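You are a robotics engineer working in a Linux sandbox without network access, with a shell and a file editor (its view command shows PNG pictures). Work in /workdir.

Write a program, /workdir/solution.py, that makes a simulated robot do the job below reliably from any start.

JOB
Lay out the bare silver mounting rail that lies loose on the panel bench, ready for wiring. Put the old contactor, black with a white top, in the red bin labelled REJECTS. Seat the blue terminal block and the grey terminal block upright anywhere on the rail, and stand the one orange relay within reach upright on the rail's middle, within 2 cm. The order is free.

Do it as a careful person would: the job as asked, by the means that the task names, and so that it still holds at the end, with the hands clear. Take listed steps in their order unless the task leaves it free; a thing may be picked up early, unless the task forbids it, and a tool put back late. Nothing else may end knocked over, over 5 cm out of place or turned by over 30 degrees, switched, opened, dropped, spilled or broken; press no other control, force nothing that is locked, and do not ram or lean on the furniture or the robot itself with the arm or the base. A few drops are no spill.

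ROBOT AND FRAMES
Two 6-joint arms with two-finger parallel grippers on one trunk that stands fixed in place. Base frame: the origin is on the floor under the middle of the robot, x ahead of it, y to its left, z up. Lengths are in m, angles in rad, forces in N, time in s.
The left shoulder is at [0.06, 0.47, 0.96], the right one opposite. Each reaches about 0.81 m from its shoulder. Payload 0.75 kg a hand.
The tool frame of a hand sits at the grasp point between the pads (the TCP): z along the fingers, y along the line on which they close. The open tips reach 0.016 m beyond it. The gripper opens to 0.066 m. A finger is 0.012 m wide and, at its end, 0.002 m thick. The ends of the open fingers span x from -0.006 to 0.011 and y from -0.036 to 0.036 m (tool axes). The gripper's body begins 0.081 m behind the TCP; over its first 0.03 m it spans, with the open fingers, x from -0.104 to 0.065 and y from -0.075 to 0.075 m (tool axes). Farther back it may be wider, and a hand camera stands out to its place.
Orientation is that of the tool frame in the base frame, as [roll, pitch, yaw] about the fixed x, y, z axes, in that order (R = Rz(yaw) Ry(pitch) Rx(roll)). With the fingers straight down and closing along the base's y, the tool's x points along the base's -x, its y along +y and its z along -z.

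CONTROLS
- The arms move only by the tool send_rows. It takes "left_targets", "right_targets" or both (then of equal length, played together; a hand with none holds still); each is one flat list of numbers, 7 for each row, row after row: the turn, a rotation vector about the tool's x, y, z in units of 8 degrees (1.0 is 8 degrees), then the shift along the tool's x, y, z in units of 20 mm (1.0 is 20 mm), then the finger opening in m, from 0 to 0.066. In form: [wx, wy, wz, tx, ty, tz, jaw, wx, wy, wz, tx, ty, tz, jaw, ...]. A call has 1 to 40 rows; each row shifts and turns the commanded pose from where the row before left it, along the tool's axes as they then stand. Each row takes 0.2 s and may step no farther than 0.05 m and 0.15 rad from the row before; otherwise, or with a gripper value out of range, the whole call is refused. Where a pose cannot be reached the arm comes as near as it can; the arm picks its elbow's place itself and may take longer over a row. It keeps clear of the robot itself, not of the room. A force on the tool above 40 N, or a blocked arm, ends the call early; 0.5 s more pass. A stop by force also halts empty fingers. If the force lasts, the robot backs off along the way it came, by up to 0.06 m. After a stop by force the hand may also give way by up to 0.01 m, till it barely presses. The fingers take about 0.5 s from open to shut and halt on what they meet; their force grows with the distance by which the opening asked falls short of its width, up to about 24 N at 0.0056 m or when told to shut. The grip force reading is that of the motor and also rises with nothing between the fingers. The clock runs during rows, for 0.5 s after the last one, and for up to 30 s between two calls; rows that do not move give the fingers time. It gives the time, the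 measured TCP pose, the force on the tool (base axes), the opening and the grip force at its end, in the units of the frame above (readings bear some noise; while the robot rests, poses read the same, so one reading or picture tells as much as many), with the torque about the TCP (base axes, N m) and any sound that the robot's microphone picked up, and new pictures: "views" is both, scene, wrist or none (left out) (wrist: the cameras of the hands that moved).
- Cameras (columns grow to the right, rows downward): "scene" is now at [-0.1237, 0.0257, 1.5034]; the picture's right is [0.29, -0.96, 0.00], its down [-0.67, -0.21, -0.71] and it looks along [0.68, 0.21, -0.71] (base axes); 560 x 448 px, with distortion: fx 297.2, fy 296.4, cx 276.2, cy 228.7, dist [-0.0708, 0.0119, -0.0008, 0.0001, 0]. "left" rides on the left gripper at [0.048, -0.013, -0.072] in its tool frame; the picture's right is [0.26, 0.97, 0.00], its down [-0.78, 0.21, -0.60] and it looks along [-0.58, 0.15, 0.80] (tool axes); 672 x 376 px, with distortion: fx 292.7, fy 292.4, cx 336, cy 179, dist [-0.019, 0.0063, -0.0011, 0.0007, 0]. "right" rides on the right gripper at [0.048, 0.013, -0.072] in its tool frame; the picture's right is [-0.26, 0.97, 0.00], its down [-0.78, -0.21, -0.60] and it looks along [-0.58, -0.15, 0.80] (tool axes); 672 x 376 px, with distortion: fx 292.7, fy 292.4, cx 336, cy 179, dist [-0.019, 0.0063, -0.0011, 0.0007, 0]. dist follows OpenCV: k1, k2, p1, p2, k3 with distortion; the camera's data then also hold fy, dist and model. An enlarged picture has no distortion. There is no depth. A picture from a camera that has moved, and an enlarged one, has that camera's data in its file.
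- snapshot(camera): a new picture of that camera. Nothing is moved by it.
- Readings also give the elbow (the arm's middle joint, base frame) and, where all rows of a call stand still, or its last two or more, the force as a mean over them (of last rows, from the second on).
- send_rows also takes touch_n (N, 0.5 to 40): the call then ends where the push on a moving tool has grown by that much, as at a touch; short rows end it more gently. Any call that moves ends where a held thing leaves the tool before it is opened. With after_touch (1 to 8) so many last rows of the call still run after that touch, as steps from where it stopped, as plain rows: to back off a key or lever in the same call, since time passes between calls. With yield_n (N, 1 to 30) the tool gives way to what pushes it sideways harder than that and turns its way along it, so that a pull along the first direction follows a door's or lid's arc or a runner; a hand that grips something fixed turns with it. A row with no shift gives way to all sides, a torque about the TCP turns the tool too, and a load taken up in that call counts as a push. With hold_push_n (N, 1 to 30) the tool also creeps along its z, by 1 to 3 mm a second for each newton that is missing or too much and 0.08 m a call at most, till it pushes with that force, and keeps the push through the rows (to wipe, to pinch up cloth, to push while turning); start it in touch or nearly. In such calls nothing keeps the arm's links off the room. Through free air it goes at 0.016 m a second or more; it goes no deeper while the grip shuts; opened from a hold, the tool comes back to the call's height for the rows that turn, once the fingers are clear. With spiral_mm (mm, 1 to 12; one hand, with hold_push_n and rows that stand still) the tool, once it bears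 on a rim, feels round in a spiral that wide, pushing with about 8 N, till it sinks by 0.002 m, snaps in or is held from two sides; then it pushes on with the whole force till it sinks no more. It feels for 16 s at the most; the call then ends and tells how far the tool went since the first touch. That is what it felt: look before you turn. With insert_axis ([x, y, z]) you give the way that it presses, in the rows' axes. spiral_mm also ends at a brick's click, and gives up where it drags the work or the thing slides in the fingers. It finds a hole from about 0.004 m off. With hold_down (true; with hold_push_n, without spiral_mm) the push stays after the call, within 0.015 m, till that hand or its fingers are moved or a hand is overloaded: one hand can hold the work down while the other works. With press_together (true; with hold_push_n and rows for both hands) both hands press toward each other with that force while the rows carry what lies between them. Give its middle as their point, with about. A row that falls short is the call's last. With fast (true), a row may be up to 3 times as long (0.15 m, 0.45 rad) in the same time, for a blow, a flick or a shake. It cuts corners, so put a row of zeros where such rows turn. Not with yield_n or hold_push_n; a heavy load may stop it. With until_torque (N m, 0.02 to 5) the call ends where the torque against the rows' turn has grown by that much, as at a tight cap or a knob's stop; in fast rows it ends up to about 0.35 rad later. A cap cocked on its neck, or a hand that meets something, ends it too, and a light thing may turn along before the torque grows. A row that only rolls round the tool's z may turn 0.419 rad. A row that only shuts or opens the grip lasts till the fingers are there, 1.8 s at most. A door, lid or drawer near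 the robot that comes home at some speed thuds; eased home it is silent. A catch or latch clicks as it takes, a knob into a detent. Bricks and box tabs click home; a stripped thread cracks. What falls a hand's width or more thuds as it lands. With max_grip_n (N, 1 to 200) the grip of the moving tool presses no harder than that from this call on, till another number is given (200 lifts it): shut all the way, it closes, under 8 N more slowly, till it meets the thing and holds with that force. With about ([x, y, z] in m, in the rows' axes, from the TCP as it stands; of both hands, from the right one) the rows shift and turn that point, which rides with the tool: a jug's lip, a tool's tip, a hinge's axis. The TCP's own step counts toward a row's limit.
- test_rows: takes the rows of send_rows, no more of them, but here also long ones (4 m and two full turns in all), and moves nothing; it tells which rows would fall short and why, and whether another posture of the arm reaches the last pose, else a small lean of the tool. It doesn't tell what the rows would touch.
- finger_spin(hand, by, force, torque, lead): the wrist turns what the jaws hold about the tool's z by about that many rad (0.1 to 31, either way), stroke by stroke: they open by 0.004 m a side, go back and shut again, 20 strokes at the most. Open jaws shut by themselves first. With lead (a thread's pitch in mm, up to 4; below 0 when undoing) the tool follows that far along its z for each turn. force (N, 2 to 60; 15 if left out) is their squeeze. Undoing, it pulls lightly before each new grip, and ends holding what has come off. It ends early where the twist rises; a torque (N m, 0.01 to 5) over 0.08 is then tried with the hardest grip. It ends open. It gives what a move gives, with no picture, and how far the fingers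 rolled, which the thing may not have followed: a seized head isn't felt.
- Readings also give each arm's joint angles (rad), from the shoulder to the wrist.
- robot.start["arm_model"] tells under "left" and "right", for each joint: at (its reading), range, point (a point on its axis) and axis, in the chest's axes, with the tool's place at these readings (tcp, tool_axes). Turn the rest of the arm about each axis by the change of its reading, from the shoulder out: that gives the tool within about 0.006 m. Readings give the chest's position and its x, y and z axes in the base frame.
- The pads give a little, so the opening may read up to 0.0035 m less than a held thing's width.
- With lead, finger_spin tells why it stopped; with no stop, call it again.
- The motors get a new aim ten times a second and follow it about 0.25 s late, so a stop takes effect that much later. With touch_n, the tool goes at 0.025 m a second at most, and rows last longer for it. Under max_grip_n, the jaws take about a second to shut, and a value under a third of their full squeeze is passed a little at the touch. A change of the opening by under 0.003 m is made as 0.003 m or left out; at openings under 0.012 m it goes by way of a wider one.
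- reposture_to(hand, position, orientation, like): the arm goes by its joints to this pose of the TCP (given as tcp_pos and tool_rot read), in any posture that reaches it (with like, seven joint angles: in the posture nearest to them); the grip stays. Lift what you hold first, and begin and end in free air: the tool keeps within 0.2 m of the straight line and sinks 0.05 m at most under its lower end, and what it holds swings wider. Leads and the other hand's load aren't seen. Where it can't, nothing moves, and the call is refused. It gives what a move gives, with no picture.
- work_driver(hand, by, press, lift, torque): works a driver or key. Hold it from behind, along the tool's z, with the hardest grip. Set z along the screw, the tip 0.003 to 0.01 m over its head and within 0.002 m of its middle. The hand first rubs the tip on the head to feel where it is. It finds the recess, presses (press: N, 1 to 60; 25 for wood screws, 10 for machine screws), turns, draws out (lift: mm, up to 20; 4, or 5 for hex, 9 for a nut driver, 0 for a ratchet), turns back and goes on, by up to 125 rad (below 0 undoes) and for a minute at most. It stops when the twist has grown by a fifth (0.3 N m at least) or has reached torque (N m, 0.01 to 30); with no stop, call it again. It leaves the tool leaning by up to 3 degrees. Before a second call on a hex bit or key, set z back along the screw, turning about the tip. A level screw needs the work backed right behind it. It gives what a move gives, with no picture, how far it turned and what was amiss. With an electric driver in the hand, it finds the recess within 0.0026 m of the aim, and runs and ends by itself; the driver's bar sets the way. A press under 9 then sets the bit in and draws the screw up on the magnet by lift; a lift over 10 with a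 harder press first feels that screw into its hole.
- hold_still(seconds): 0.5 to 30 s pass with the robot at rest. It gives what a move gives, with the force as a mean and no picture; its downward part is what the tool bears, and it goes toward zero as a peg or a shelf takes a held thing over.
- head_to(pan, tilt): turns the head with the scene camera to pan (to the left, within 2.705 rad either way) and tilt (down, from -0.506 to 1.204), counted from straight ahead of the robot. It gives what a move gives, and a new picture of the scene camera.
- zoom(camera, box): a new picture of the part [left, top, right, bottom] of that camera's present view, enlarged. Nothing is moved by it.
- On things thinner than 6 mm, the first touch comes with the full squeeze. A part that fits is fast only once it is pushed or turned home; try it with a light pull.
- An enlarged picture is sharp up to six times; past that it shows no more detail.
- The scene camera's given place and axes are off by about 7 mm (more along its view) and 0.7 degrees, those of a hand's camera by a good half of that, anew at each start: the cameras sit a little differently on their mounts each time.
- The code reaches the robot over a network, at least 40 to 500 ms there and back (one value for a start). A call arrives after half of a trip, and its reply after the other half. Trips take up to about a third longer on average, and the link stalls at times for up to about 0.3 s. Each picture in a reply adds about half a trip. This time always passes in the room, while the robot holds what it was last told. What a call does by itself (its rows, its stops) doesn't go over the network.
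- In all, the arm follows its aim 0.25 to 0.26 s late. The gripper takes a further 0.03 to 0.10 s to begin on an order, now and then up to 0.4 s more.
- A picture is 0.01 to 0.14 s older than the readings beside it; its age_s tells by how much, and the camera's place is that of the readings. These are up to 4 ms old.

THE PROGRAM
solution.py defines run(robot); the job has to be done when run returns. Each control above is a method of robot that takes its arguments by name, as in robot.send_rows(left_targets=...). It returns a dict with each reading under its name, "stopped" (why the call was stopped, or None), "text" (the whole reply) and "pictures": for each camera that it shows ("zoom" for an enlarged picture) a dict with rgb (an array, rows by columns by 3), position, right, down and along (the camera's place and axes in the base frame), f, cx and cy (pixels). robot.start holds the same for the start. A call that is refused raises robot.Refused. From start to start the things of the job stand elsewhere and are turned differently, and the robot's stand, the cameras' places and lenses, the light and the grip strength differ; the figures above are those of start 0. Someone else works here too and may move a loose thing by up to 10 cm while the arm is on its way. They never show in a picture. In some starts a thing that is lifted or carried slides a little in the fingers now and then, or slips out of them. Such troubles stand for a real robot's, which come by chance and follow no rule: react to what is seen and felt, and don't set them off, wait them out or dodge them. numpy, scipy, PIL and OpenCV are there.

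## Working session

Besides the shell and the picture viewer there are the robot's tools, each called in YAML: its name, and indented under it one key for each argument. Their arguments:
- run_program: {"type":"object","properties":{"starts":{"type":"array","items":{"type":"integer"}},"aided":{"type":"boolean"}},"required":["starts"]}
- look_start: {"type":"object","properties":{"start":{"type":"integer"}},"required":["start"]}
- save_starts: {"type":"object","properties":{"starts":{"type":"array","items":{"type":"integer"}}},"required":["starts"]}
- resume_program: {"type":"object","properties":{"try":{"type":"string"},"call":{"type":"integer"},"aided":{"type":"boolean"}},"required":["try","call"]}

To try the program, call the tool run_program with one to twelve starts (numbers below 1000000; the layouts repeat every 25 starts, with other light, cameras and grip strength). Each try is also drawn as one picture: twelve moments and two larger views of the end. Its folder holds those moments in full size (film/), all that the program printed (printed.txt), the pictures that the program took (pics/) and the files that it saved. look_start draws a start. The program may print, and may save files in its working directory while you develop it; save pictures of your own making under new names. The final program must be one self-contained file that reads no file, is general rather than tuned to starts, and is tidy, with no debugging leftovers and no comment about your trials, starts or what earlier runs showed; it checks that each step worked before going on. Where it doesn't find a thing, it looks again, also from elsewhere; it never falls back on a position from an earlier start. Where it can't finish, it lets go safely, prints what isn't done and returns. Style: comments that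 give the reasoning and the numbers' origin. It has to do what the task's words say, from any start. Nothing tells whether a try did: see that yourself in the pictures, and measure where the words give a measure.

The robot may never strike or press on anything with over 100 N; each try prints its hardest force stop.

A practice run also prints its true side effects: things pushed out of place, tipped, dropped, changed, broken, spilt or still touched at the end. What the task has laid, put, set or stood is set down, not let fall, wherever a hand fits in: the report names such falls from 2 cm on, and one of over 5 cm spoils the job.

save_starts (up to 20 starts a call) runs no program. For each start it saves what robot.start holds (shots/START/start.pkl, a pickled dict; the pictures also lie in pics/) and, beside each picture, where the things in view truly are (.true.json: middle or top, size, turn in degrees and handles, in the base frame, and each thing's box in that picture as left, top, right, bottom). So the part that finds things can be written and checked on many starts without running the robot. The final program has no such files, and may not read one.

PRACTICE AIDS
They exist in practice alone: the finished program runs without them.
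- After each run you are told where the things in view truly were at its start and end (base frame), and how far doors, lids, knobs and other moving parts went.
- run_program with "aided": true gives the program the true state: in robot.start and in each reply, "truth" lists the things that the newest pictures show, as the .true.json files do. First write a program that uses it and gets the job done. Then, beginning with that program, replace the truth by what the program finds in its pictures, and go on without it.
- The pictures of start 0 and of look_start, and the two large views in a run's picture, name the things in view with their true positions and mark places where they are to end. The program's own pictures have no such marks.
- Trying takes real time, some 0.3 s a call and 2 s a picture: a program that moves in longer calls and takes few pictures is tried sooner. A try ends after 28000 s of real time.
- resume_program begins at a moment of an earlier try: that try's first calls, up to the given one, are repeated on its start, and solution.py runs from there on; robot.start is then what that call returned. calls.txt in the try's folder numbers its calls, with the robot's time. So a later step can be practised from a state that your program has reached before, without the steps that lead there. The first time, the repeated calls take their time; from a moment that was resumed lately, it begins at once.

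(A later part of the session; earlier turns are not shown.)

run_program:
  starts: [301,341,401,566,417,420,406,415,402,403,413,410]

```text
start 301: the program ran to its end; ended at 784 s after 178 calls; force stops 0; side effects: none; picture: runs/031_start301/film.png
truly, at the start (base frame, m): contactor middle [0.373, -0.191, 0.9], turned -124.0 degrees; terminal block middle [0.414, 0.002, 0.882], turned 103.0 degrees; mounting rail middle [0.399, -0.092, 0.864], turned 123.0 degrees; terminal block middle [0.672, -0.105, 0.882], turned -73.0 degrees; relay middle [0.586, -0.203, 0.887], turned 116.0 degrees
truly, at the end (base frame, m): contactor middle [0.706, 0.218, 0.903], turned -8.0 degrees; terminal block middle [0.363, -0.031, 0.889], turned 34.0 degrees; mounting rail middle [0.399, -0.092, 0.864], turned 123.0 degrees; terminal block middle [0.437, -0.15, 0.889], turned 33.0 degrees; relay middle [0.4, -0.092, 0.895], turned -147.0 degrees
truly, parts that move: top panel bench drawer slides from 0 (shut) to 540 (open) mm: 0 at the start, 0 to 0 on the way, 0 at the end; marker printer print button slides from 0 (shut) to 4 (open) mm: -0 at the start, -0 to -0 on the way, -0 at the end; marker printer power switch turns from 0 (shut) to 50 (open) degrees: -0 at the start, -0 to -0 on the way, -0 at the end; second panel bench drawer slides from 0 (shut) to 540 (open) mm: 0 at the start, 0 to 0 on the way, 0 at the end
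Done: the contactor is in the bin, and the relay and both blocks stand on the rail.

start 341: the program ran to its end; ended at 991 s after 221 calls; force stops 0; side effects: none; picture: runs/031_start341/film.png
truly, at the start (base frame, m): contactor middle [0.467, -0.032, 0.9], turned -135.0 degrees; terminal block middle [0.455, 0.074, 0.882], turned -18.0 degrees; mounting rail middle [0.595, 0.131, 0.864], turned -47.0 degrees; terminal block middle [0.66, -0.035, 0.882], turned 154.0 degrees; relay middle [0.532, -0.162, 0.887], turned 23.0 degrees
truly, at the end (base frame, m): contactor middle [0.707, 0.256, 0.903], turned -136.0 degrees; terminal block middle [0.541, 0.191, 0.889], turned 43.0 degrees; mounting rail middle [0.595, 0.131, 0.864], turned -47.0 degrees; terminal block middle [0.562, 0.165, 0.889], turned -137.0 degrees; relay middle [0.594, 0.132, 0.895], turned 43.0 degrees
truly, parts that move: top panel bench drawer slides from 0 (shut) to 540 (open) mm: 0 at the start, 0 to 0 on the way, 0 at the end; second panel bench drawer slides from 0 (shut) to 540 (open) mm: 0 at the start, 0 to 0 on the way, 0 at the end; marker printer print button slides from 0 (shut) to 4 (open) mm: -0 at the start, -0 to -0 on the way, -0 at the end; marker printer power switch turns from 0 (shut) to 50 (open) degrees: -0 at the start, -0 to -0 on the way, -0 at the end
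Done: the contactor is in the bin, and the relay and both blocks stand on the rail.

start 401: the program ran to its end; ended at 769 s after 168 calls; force stops 0; side effects: none; picture: runs/031_start401/film.png
truly, at the start (base frame, m): contactor middle [0.373, -0.191, 0.9], turned -124.0 degrees; terminal block middle [0.414, 0.002, 0.882], turned 103.0 degrees; mounting rail middle [0.399, -0.092, 0.864], turned 123.0 degrees; terminal block middle [0.672, -0.105, 0.882], turned -73.0 degrees; relay middle [0.586, -0.203, 0.887], turned 116.0 degrees
truly, at the end (base frame, m): contactor middle [0.697, 0.211, 0.903], turned -111.0 degrees; terminal block middle [0.364, -0.029, 0.889], turned 33.0 degrees; mounting rail middle [0.399, -0.091, 0.864], turned 123.0 degrees; terminal block middle [0.438, -0.148, 0.889], turned 34.0 degrees; relay middle [0.399, -0.092, 0.895], turned 123.0 degrees
truly, parts that move: top panel bench drawer slides from 0 (shut) to 540 (open) mm: 0 at the start, 0 to 0 on the way, 0 at the end; marker printer power switch turns from 0 (shut) to 50 (open) degrees: -0 at the start, -0 to -0 on the way, -0 at the end; marker printer print button slides from 0 (shut) to 4 (open) mm: -0 at the start, -0 to -0 on the way, -0 at the end; second panel bench drawer slides from 0 (shut) to 540 (open) mm: 0 at the start, 0 to 0 on the way, 0 at the end
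Looking again, as the contactor is not where it was.
Done: the contactor is in the bin, and the relay and both blocks stand on the rail.

start 566: the program ran to its end; ended at 976 s after 238 calls; force stops 0; side effects: none; picture: runs/031_start566/film.png
truly, at the start (base frame, m): contactor middle [0.467, -0.032, 0.9], turned -135.0 degrees; terminal block middle [0.455, 0.074, 0.882], turned -18.0 degrees; mounting rail middle [0.595, 0.131, 0.864], turned -47.0 degrees; terminal block middle [0.66, -0.035, 0.882], turned 154.0 degrees; relay middle [0.532, -0.162, 0.887], turned 23.0 degrees
truly, at the end (base frame, m): contactor middle [0.705, 0.258, 0.903], turned -135.0 degrees; terminal block middle [0.54, 0.193, 0.889], turned 43.0 degrees; mounting rail middle [0.595, 0.131, 0.864], turned -47.0 degrees; terminal block middle [0.563, 0.166, 0.889], turned -137.0 degrees; relay middle [0.596, 0.13, 0.895], turned 43.0 degrees
truly, parts that move: top panel bench drawer slides from 0 (shut) to 540 (open) mm: 0 at the start, 0 to 0 on the way, 0 at the end; marker printer print button slides from 0 (shut) to 4 (open) mm: -0 at the start, -0 to -0 on the way, -0 at the end; marker printer power switch turns from 0 (shut) to 50 (open) degrees: -0 at the start, -0 to -0 on the way, -0 at the end; second panel bench drawer slides from 0 (shut) to 540 (open) mm: 0 at the start, 0 to 0 on the way, 0 at the end
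Looking again, as the rail is not where it was.
Looking again, as the relay slipped out.
Done: the contactor is in the bin, and the relay and both blocks stand on the rail.

start 417: the program ran to its end; ended at 811 s after 171 calls; force stops 0; side effects: none; picture: runs/031_start417/film.png
truly, at the start (base frame, m): contactor middle [0.499, -0.059, 0.9], turned -41.0 degrees; rejects bin top [0.653, 0.189, 0.863], turned -76.0 degrees; terminal block middle [0.496, 0.121, 0.882], turned -52.0 degrees; mounting rail middle [0.479, 0.013, 0.864], turned -136.0 degrees; terminal block middle [0.629, -0.047, 0.882], turned -61.0 degrees; relay middle [0.71, -0.148, 0.887], turned -162.0 degrees
truly, at the end (base frame, m): contactor middle [0.638, 0.182, 0.903], turned -2.0 degrees; rejects bin top [0.653, 0.189, 0.863], turned -76.0 degrees; terminal block middle [0.431, -0.038, 0.889], turned -46.0 degrees; mounting rail middle [0.48, 0.013, 0.864], turned -136.0 degrees; terminal block middle [0.516, 0.051, 0.889], turned -46.0 degrees; relay middle [0.479, 0.015, 0.895], turned -135.0 degrees
truly, parts that move: top panel bench drawer slides from 0 (shut) to 540 (open) mm: 0 at the start, 0 to 0 on the way, 0 at the end; marker printer print button slides from 0 (shut) to 4 (open) mm: -0 at the start, -0 to -0 on the way, -0 at the end; second panel bench drawer slides from 0 (shut) to 540 (open) mm: 0 at the start, 0 to 0 on the way, 0 at the end; marker printer power switch turns from 0 (shut) to 50 (open) degrees: -0 at the start, -0 to -0 on the way, -0 at the end
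Looking again, as the contactor is not where it was.
Done: the contactor is in the bin, and the relay and both blocks stand on the rail.

start 420: the program ran to its end; ended at 1237 s after 241 calls; force stops 0; side effects: none; picture: runs/031_start420/film.png
truly, at the start (base frame, m): contactor middle [0.612, -0.177, 0.9], turned 147.0 degrees; terminal block middle [0.594, 0.082, 0.882], turned -32.0 degrees; mounting rail middle [0.511, -0.024, 0.864], turned -134.0 degrees; terminal block middle [0.637, 0.005, 0.882], turned -12.0 degrees; relay middle [0.535, -0.322, 0.887], turned -114.0 degrees
truly, at the end (base frame, m): contactor middle [0.687, 0.182, 0.903], turned 171.0 degrees; terminal block middle [0.559, 0.025, 0.889], turned -46.0 degrees; mounting rail middle [0.511, -0.024, 0.864], turned -134.0 degrees; terminal block middle [0.637, 0.005, 0.882], turned -12.0 degrees; relay middle [0.509, -0.025, 0.895], turned -43.0 degrees
truly, parts that move: top panel bench drawer slides from 0 (shut) to 540 (open) mm: 0 at the start, 0 to 0 on the way, 0 at the end; marker printer print button slides from 0 (shut) to 4 (open) mm: -0 at the start, -0 to -0 on the way, -0 at the end; marker printer power switch turns from 0 (shut) to 50 (open) degrees: -0 at the start, -0 to -0 on the way, -0 at the end; second panel bench drawer slides from 0 (shut) to 540 (open) mm: 0 at the start, 0 to 0 on the way, 0 at the end
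Looking again, as the grey block is farther than it seemed.
Looking again, as the grey block is farther than it seemed.
Looking again, as the grey block is farther than it seemed.
Looking again, as the grey block is farther than it seemed.
Looking again, as the grey block is farther than it seemed.
Looking again, as the grey block is farther than it seemed.
Looking again, as the grey block is farther than it seemed.
Not done: the grey block is not on the rail.

start 406: the program ran to its end; ended at 670 s after 153 calls; force stops 0; side effects: none; picture: runs/031_start406/film.png
truly, at the start (base frame, m): contactor middle [0.515, 0.013, 0.9], turned -67.0 degrees; terminal block middle [0.487, 0.203, 0.882], turned 1.0 degrees; mounting rail middle [0.467, 0.057, 0.864], turned -135.0 degrees; terminal block middle [0.602, -0.063, 0.882], turned -63.0 degrees; relay middle [0.579, -0.187, 0.887], turned 59.0 degrees
truly, at the end (base frame, m): contactor middle [0.696, 0.337, 0.903], turned -15.0 degrees; terminal block middle [0.517, 0.106, 0.889], turned -45.0 degrees; mounting rail middle [0.468, 0.057, 0.864], turned -135.0 degrees; terminal block middle [0.421, 0.01, 0.889], turned -45.0 degrees; relay middle [0.467, 0.058, 0.895], turned 45.0 degrees
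truly, parts that move: top panel bench drawer slides from 0 (shut) to 540 (open) mm: 0 at the start, 0 to 0 on the way, 0 at the end; marker printer print button slides from 0 (shut) to 4 (open) mm: -0 at the start, -0 to -0 on the way, -0 at the end; second panel bench drawer slides from 0 (shut) to 540 (open) mm: 0 at the start, 0 to 0 on the way, 0 at the end; marker printer power switch turns from 0 (shut) to 50 (open) degrees: -0 at the start, -0 to -0 on the way, -0 at the end
Looking again, as the relay is not as it seemed.
Done: the contactor is in the bin, and the relay and both blocks stand on the rail.

start 415: the program ran to its end; ended at 864 s after 191 calls; force stops 0; side effects: none; picture: runs/031_start415/film.png
truly, at the start (base frame, m): contactor middle [0.608, -0.075, 0.9], turned -107.0 degrees; terminal block middle [0.44, 0.147, 0.882], turned 116.0 degrees; mounting rail middle [0.453, 0.018, 0.864], turned 155.0 degrees; terminal block middle [0.641, 0.12, 0.882], turned 88.0 degrees; relay middle [0.553, -0.138, 0.887], turned -53.0 degrees
truly, at the end (base frame, m): contactor middle [0.78, 0.374, 0.903], turned 13.0 degrees; terminal block middle [0.389, 0.047, 0.889], turned 66.0 degrees; mounting rail middle [0.453, 0.019, 0.864], turned 155.0 degrees; terminal block middle [0.519, -0.011, 0.889], turned 66.0 degrees; relay middle [0.455, 0.018, 0.895], turned -24.0 degrees
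truly, parts that move: top panel bench drawer slides from 0 (shut) to 540 (open) mm: 0 at the start, 0 to 0 on the way, 0 at the end; marker printer print button slides from 0 (shut) to 4 (open) mm: -0 at the start, -0 to -0 on the way, -0 at the end; second panel bench drawer slides from 0 (shut) to 540 (open) mm: 0 at the start, 0 to 0 on the way, 0 at the end; marker printer power switch turns from 0 (shut) to 50 (open) degrees: -0 at the start, -0 to -0 on the way, -0 at the end
Done: the contactor is in the bin, and the relay and both blocks stand on the rail.

start 402: the program ran to its end; ended at 968 s after 213 calls; force stops 0; side effects: none; picture: runs/031_start402/film.png
truly, at the start (base frame, m): contactor middle [0.571, -0.023, 0.9], turned 118.0 degrees; terminal block middle [0.332, -0.054, 0.882], turned 38.0 degrees; mounting rail middle [0.465, 0.008, 0.864], turned 43.0 degrees; terminal block middle [0.693, -0.199, 0.882], turned -169.0 degrees; relay middle [0.611, -0.267, 0.887], turned -111.0 degrees
truly, at the end (base frame, m): contactor middle [0.695, 0.157, 0.903], turned 134.0 degrees; terminal block middle [0.518, 0.055, 0.889], turned 133.0 degrees; mounting rail middle [0.465, 0.009, 0.864], turned 43.0 degrees; terminal block middle [0.407, -0.043, 0.889], turned -47.0 degrees; relay middle [0.462, 0.004, 0.895], turned -47.0 degrees
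truly, parts that move: top panel bench drawer slides from 0 (shut) to 540 (open) mm: 0 at the start, 0 to 0 on the way, 0 at the end; marker printer print button slides from 0 (shut) to 4 (open) mm: -0 at the start, -0 to -0 on the way, -0 at the end; marker printer power switch turns from 0 (shut) to 50 (open) degrees: -0 at the start, -0 to -0 on the way, -0 at the end; second panel bench drawer slides from 0 (shut) to 540 (open) mm: 0 at the start, 0 to 0 on the way, 0 at the end
Looking again, as the contactor is not as it seemed.
Done: the contactor is in the bin, and the relay and both blocks stand on the rail.

start 403: the program ran to its end; ended at 868 s after 209 calls; force stops 0; side effects: none; picture: runs/031_start403/film.png
truly, at the start (base frame, m): contactor middle [0.508, -0.169, 0.9], turned 124.0 degrees; rejects bin top [0.662, 0.187, 0.863], turned -110.0 degrees; terminal block middle [0.346, -0.071, 0.882], turned -121.0 degrees; mounting rail middle [0.481, -0.021, 0.864], turned -144.0 degrees; terminal block middle [0.643, -0.071, 0.882], turned -178.0 degrees; relay middle [0.525, -0.371, 0.887], turned 88.0 degrees
truly, at the end (base frame, m): contactor middle [0.64, 0.193, 0.903], turned -111.0 degrees; terminal block middle [0.532, 0.013, 0.889], turned -54.0 degrees; mounting rail middle [0.481, -0.021, 0.864], turned -144.0 degrees; terminal block middle [0.424, -0.062, 0.889], turned -54.0 degrees; relay middle [0.483, -0.019, 0.895], turned 127.0 degrees
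truly, parts that move: top panel bench drawer slides from 0 (shut) to 540 (open) mm: 0 at the start, 0 to 0 on the way, 0 at the end; marker printer print button slides from 0 (shut) to 4 (open) mm: -0 at the start, -0 to -0 on the way, -0 at the end; second panel bench drawer slides from 0 (shut) to 540 (open) mm: 0 at the start, 0 to 0 on the way, 0 at the end; marker printer power switch turns from 0 (shut) to 50 (open) degrees: -0 at the start, -0 to -0 on the way, -0 at the end
Done: the contactor is in the bin, and the relay and both blocks stand on the rail.

start 413: the program ran to its end; ended at 660 s after 169 calls; force stops 0; side effects: none; picture: runs/031_start413/film.png
truly, at the start (base frame, m): contactor middle [0.424, -0.146, 0.9], turned 154.0 degrees; terminal block middle [0.374, 0.023, 0.882], turned -93.0 degrees; mounting rail middle [0.433, -0.037, 0.864], turned -135.0 degrees; terminal block middle [0.58, -0.091, 0.882], turned -34.0 degrees; relay middle [0.525, -0.11, 0.887], turned 36.0 degrees; picking bin middle [0.584, 0.225, 0.895], turned 45.0 degrees
truly, at the end (base frame, m): contactor middle [0.57, 0.236, 0.903], turned -135.0 degrees; rejects bin top [0.585, 0.224, 0.863], turned 45.0 degrees; terminal block middle [0.484, 0.011, 0.889], turned -45.0 degrees; mounting rail middle [0.434, -0.037, 0.864], turned -135.0 degrees; terminal block middle [0.382, -0.086, 0.889], turned -45.0 degrees; relay middle [0.435, -0.036, 0.895], turned 45.0 degrees
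truly, parts that move: top panel bench drawer slides from 0 (shut) to 540 (open) mm: 0 at the start, 0 to 0 on the way, 0 at the end; marker printer print button slides from 0 (shut) to 4 (open) mm: -0 at the start, -0 to -0 on the way, -0 at the end; marker printer power switch turns from 0 (shut) to 50 (open) degrees: -0 at the start, -0 to -0 on the way, -0 at the end; second panel bench drawer slides from 0 (shut) to 540 (open) mm: 0 at the start, 0 to 0 on the way, 0 at the end
Done: the contactor is in the bin, and the relay and both blocks stand on the rail.

start 410: the program ran to its end; ended at 976 s after 225 calls; force stops 4, the hardest at 40 N; side effects: none; picture: runs/031_start410/film.png
truly, at the start (base frame, m): contactor middle [0.511, -0.144, 0.9], turned -153.0 degrees; terminal block middle [0.518, 0.204, 0.882], turned 97.0 degrees; mounting rail middle [0.41, -0.018, 0.864], turned -15.0 degrees; terminal block middle [0.62, 0.101, 0.882], turned 99.0 degrees; relay middle [0.536, -0.24, 0.887], turned 6.0 degrees
truly, at the end (base frame, m): contactor middle [0.748, 0.307, 0.903], turned -29.0 degrees; terminal block middle [0.342, -0.002, 0.889], turned 75.0 degrees; mounting rail middle [0.411, -0.019, 0.864], turned -15.0 degrees; terminal block middle [0.477, -0.04, 0.889], turned 75.0 degrees; relay middle [0.411, -0.017, 0.895], turned 75.0 degrees
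truly, parts that move: top panel bench drawer slides from 0 (shut) to 540 (open) mm: 0 at the start, 0 to 0 on the way, 0 at the end; marker printer print button slides from 0 (shut) to 4 (open) mm: -0 at the start, -0 to -0 on the way, -0 at the end; marker printer power switch turns from 0 (shut) to 50 (open) degrees: -0 at the start, -0 to -0 on the way, -0 at the end; second panel bench drawer slides from 0 (shut) to 540 (open) mm: 0 at the start, 0 to 0 on the way, 0 at the end
Going on, though the left arm was stopped.
Going on, though the left arm was stopped.
Trying again, as the grey block could not be lined up.
Going on, though the left arm was stopped.
Going on, though the left arm was stopped.
Looking again, as the relay is not as it seemed.
Done: the contactor is in the bin, and the relay and both blocks stand on the rail.
```

```bash
cd /workdir; cmp solution.py dev/solution_v031_final.py && cmp solution.py runs/031_start420/solution.py && echo "solution.py is the run-031 program"; ls runs/031_start420/pics | grep -E "(scene|zoom).png" | tr '\n' ' '; echo; cut -c1-110 runs/031_start420/calls.txt | tail -110 | head -70
```

```text
solution.py is the run-031 program
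000_scene.png 013_scene.png 014_scene.png 015_zoom.png 016_scene.png 017_scene.png 018_zoom.png 059_zoom.png 100_zoom.png 128_zoom.png 147_zoom.png 179_zoom.png 199_zoom.png 213_zoom.png 226_zoom.png 243_zoom.png 268_zoom.png 287_zoom.png 
132 567.8 s send_rows
133 570.8 s send_rows
134 571.6 s send_rows
135 573.8 s send_rows
136 574.6 s send_rows
137 577.3 s send_rows
138 585.9 s send_rows
139 594.5 s send_rows
140 596.7 s send_rows
141 605.3 s send_rows
142 613.9 s send_rows
143 622.5 s send_rows
144 624.9 s send_rows
145 625.0 s zoom
146 636.2 s send_rows
147 644.8 s send_rows
148 653.4 s send_rows
149 654.6 s send_rows
150 655.4 s send_rows
151 664.2 s send_rows
152 667.2 s send_rows
153 668.0 s send_rows
154 676.7 s send_rows
155 685.3 s send_rows
156 692.7 s send_rows
157 701.4 s send_rows
158 709.9 s send_rows
159 718.5 s send_rows
160 727.2 s send_rows
161 728.0 s send_rows
162 728.1 s zoom
163 739.2 s send_rows
164 747.9 s send_rows
165 756.4 s send_rows
166 757.8 s send_rows
167 758.6 s send_rows
168 767.4 s send_rows
169 776.0 s send_rows
170 782.4 s send_rows
171 791.0 s send_rows
172 799.8 s send_rows
173 808.3 s send_rows
174 808.4 s zoom
175 819.5 s send_rows
176 828.1 s send_rows
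177 835.5 s send_rows
178 836.3 s send_rows
179 845.1 s send_rows
180 853.7 s send_rows
181 860.1 s send_rows
182 868.7 s send_rows
183 877.3 s send_rows
184 885.9 s send_rows
185 892.1 s send_rows
186 892.2 s zoom
187 903.2 s send_rows
188 911.8 s send_rows
189 920.4 s send_rows
190 929.0 s send_rows
191 935.6 s send_rows
192 936.4 s send_rows
193 945.2 s send_rows
194 953.8 s send_rows
195 958.1 s send_rows
196 966.8 s send_rows
197 975.4 s send_rows
198 984.0 s send_rows
199 992.7 s send_rows
200 1000.9 s send_rows
201 1001.0 s zoom
```

View /workdir/runs/031_start420/film.png

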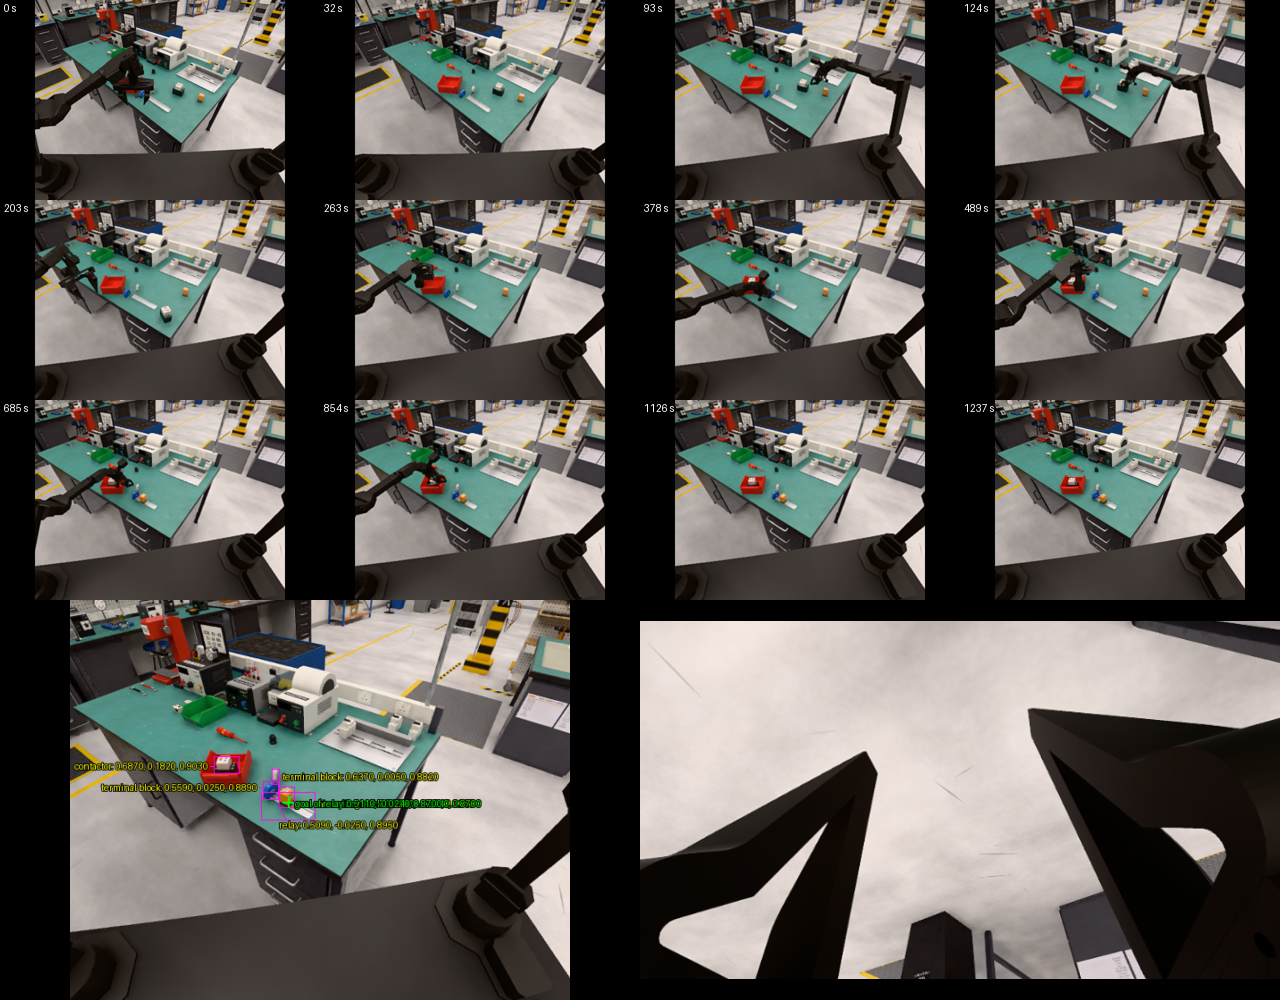

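```bash
cd /workdir; cat > dev/t41.py <<'E'
import numpy as np, cv2, glob
# true end states from run 031: rail (x, y, yaw), relay, the two blocks
T={401:((.399,-.091,123),(.399,-.092,.895),(.364,-.029,.889),(.438,-.148,.889)),
566:((.595,.131,-47),(.596,.130,.895),(.540,.193,.889),(.563,.166,.889)),
417:((.480,.013,-136),(.479,.015,.895),(.431,-.038,.889),(.516,.051,.889)),
420:((.511,-.024,-134),(.509,-.025,.895),(.559,.025,.889),(.637,.005,.882)),
406:((.468,.057,-135),(.467,.058,.895),(.517,.106,.889),(.421,.010,.889)),
415:((.453,.019,155),(.455,.018,.895),(.389,.047,.889),(.519,-.011,.889)),
402:((.465,.009,43),(.462,.004,.895),(.518,.055,.889),(.407,-.043,.889)),
403:((.481,-.021,-144),(.483,-.019,.895),(.532,.013,.889),(.424,-.062,.889)),
413:((.434,-.037,-135),(.435,-.036,.895),(.484,.011,.889),(.382,-.086,.889)),
410:((.411,-.019,-15),(.411,-.017,.895),(.342,-.002,.889),(.477,-.040,.889))}
ims=[]
for s,((x,y,a),*ps) in T.items():
    c,n=np.cos(np.radians(a)),np.sin(np.radians(a))
    loc=[(1e3*((p[0]-x)*c+(p[1]-y)*n),1e3*(-(p[0]-x)*n+(p[1]-y)*c),p[2]) for p in ps]
    print(s,f'relay {np.hypot(*loc[0][:2]):.1f} mm off, z {loc[0][2]}','| blocks along/across/z',*[f'{u:.0f}/{v:.0f}/{z}' for u,v,z in loc[1:]])
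    zs=[cv2.imread(f) for f in sorted(glob.glob(f'runs/031_start{s}/pics/*_zoom.png'))[-1:]]
    im=cv2.resize(zs[0],(480,380)); cv2.putText(im,str(s),(8,370),0,1,(0,255,255),2); ims.append(im)
ims+=[ims[0]*0]*2
cv2.imwrite('dev/ends031.png',np.vstack([np.hstack(ims[k:k+4]) for k in (0,4,8)]))
E
python dev/t41.py; grep -nE "open\(|pickle|imread|truth|import " solution.py; wc -l solution.py
```

```text
401 relay 1.0 mm off, z 0.895 | blocks along/across/z 71/-4/0.889 -69/-2/0.889
566 relay 1.4 mm off, z 0.895 | blocks along/across/z -83/2/0.889 -47/0/0.889
417 relay 2.2 mm off, z 0.895 | blocks along/across/z 71/3/0.889 -52/-2/0.889
420 relay 2.2 mm off, z 0.895 | blocks along/across/z -69/0/0.889 -108/70/0.882
406 relay 1.4 mm off, z 0.895 | blocks along/across/z -69/0/0.889 66/-0/0.889
415 relay 2.2 mm off, z 0.895 | blocks along/across/z 70/2/0.889 -72/-1/0.889
402 relay 5.8 mm off, z 0.895 | blocks along/across/z 70/-3/0.889 -78/2/0.889
403 relay 2.8 mm off, z 0.895 | blocks along/across/z -61/2/0.889 70/-0/0.889
413 relay 1.4 mm off, z 0.895 | blocks along/across/z -69/1/0.889 71/-2/0.889
410 relay 2.0 mm off, z 0.895 | blocks along/across/z -71/-1/0.889 69/-3/0.889
15:from collections import namedtuple
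16:from copy import copy
17:from functools import lru_cache, wraps
19:import cv2
20:import numpy as np
21:from numpy.linalg import inv, norm
22:from scipy.spatial import ConvexHull
23:from scipy.spatial.transform import Rotation
1927 solution.py
```

View /workdir/dev/ends031.png

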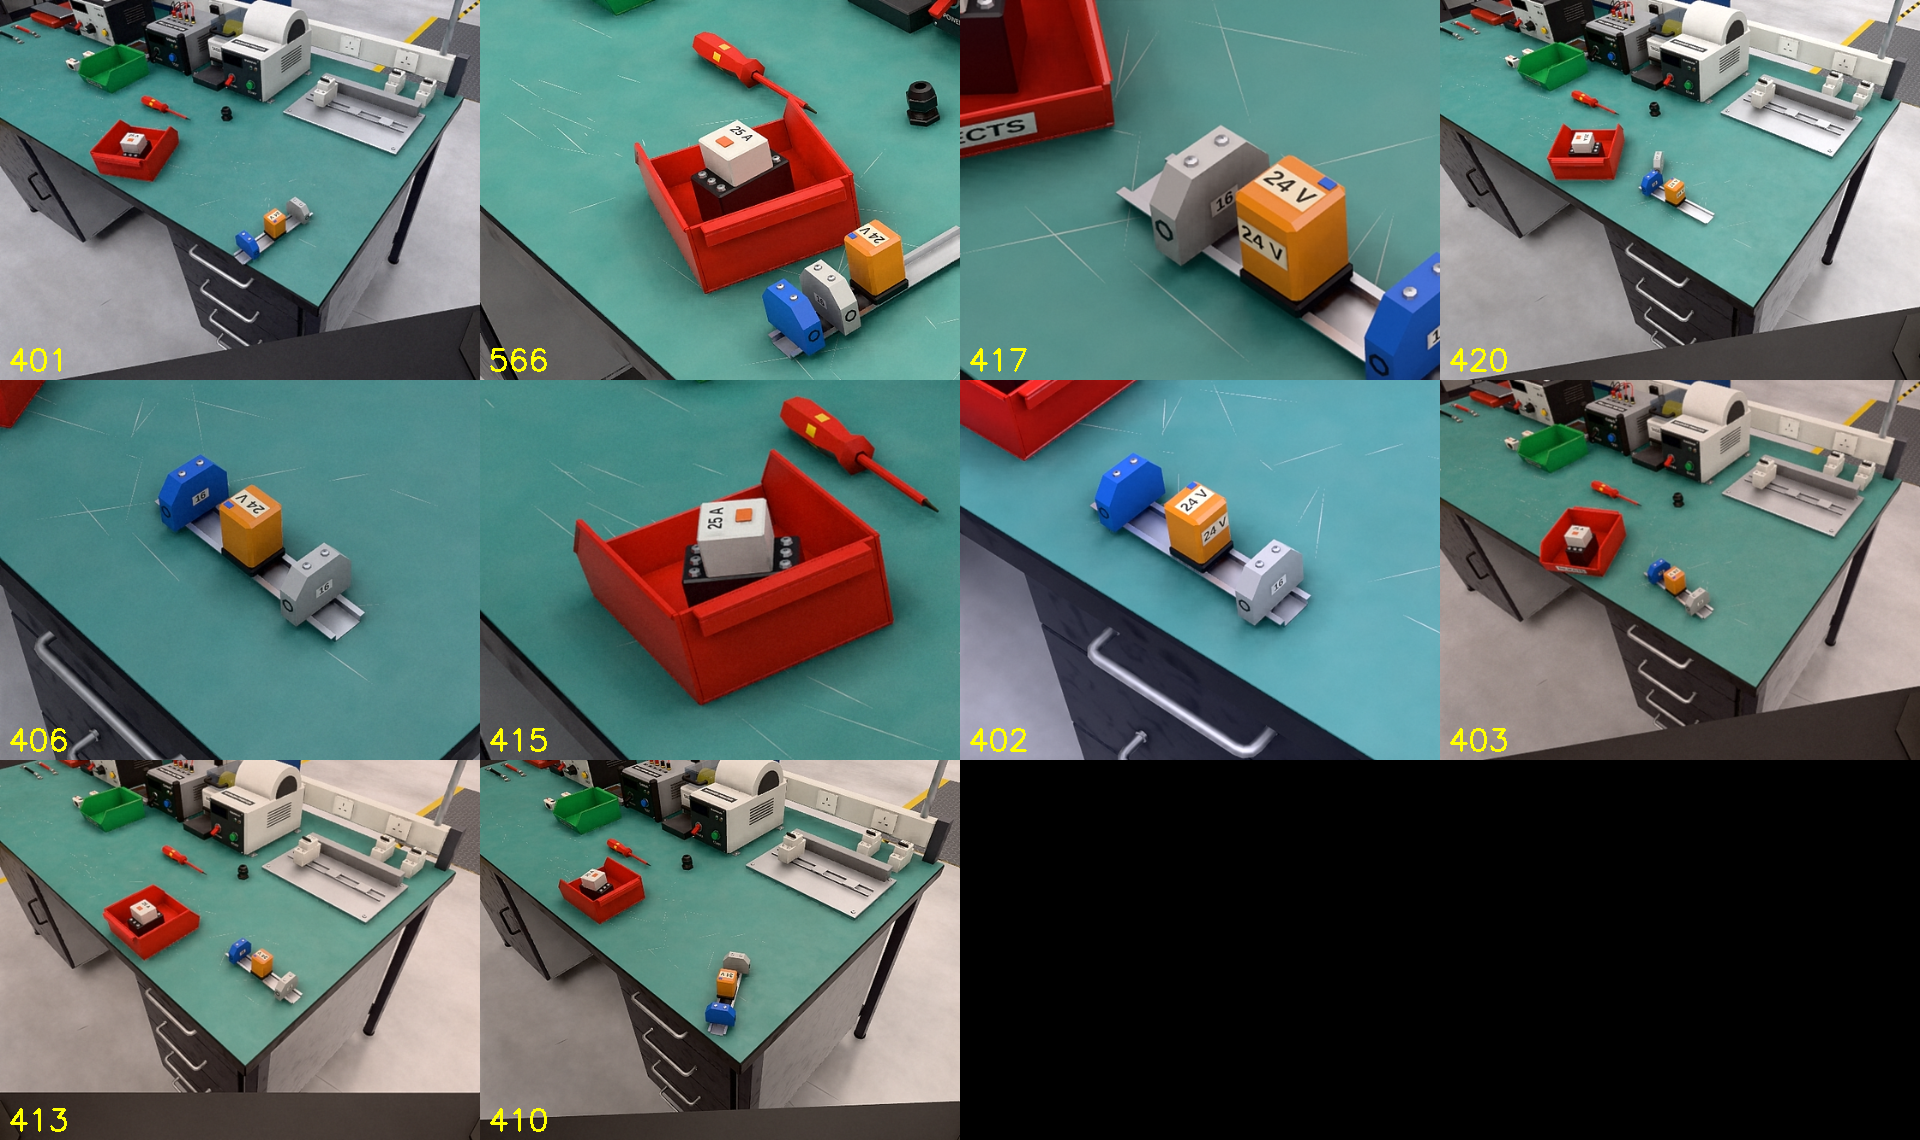

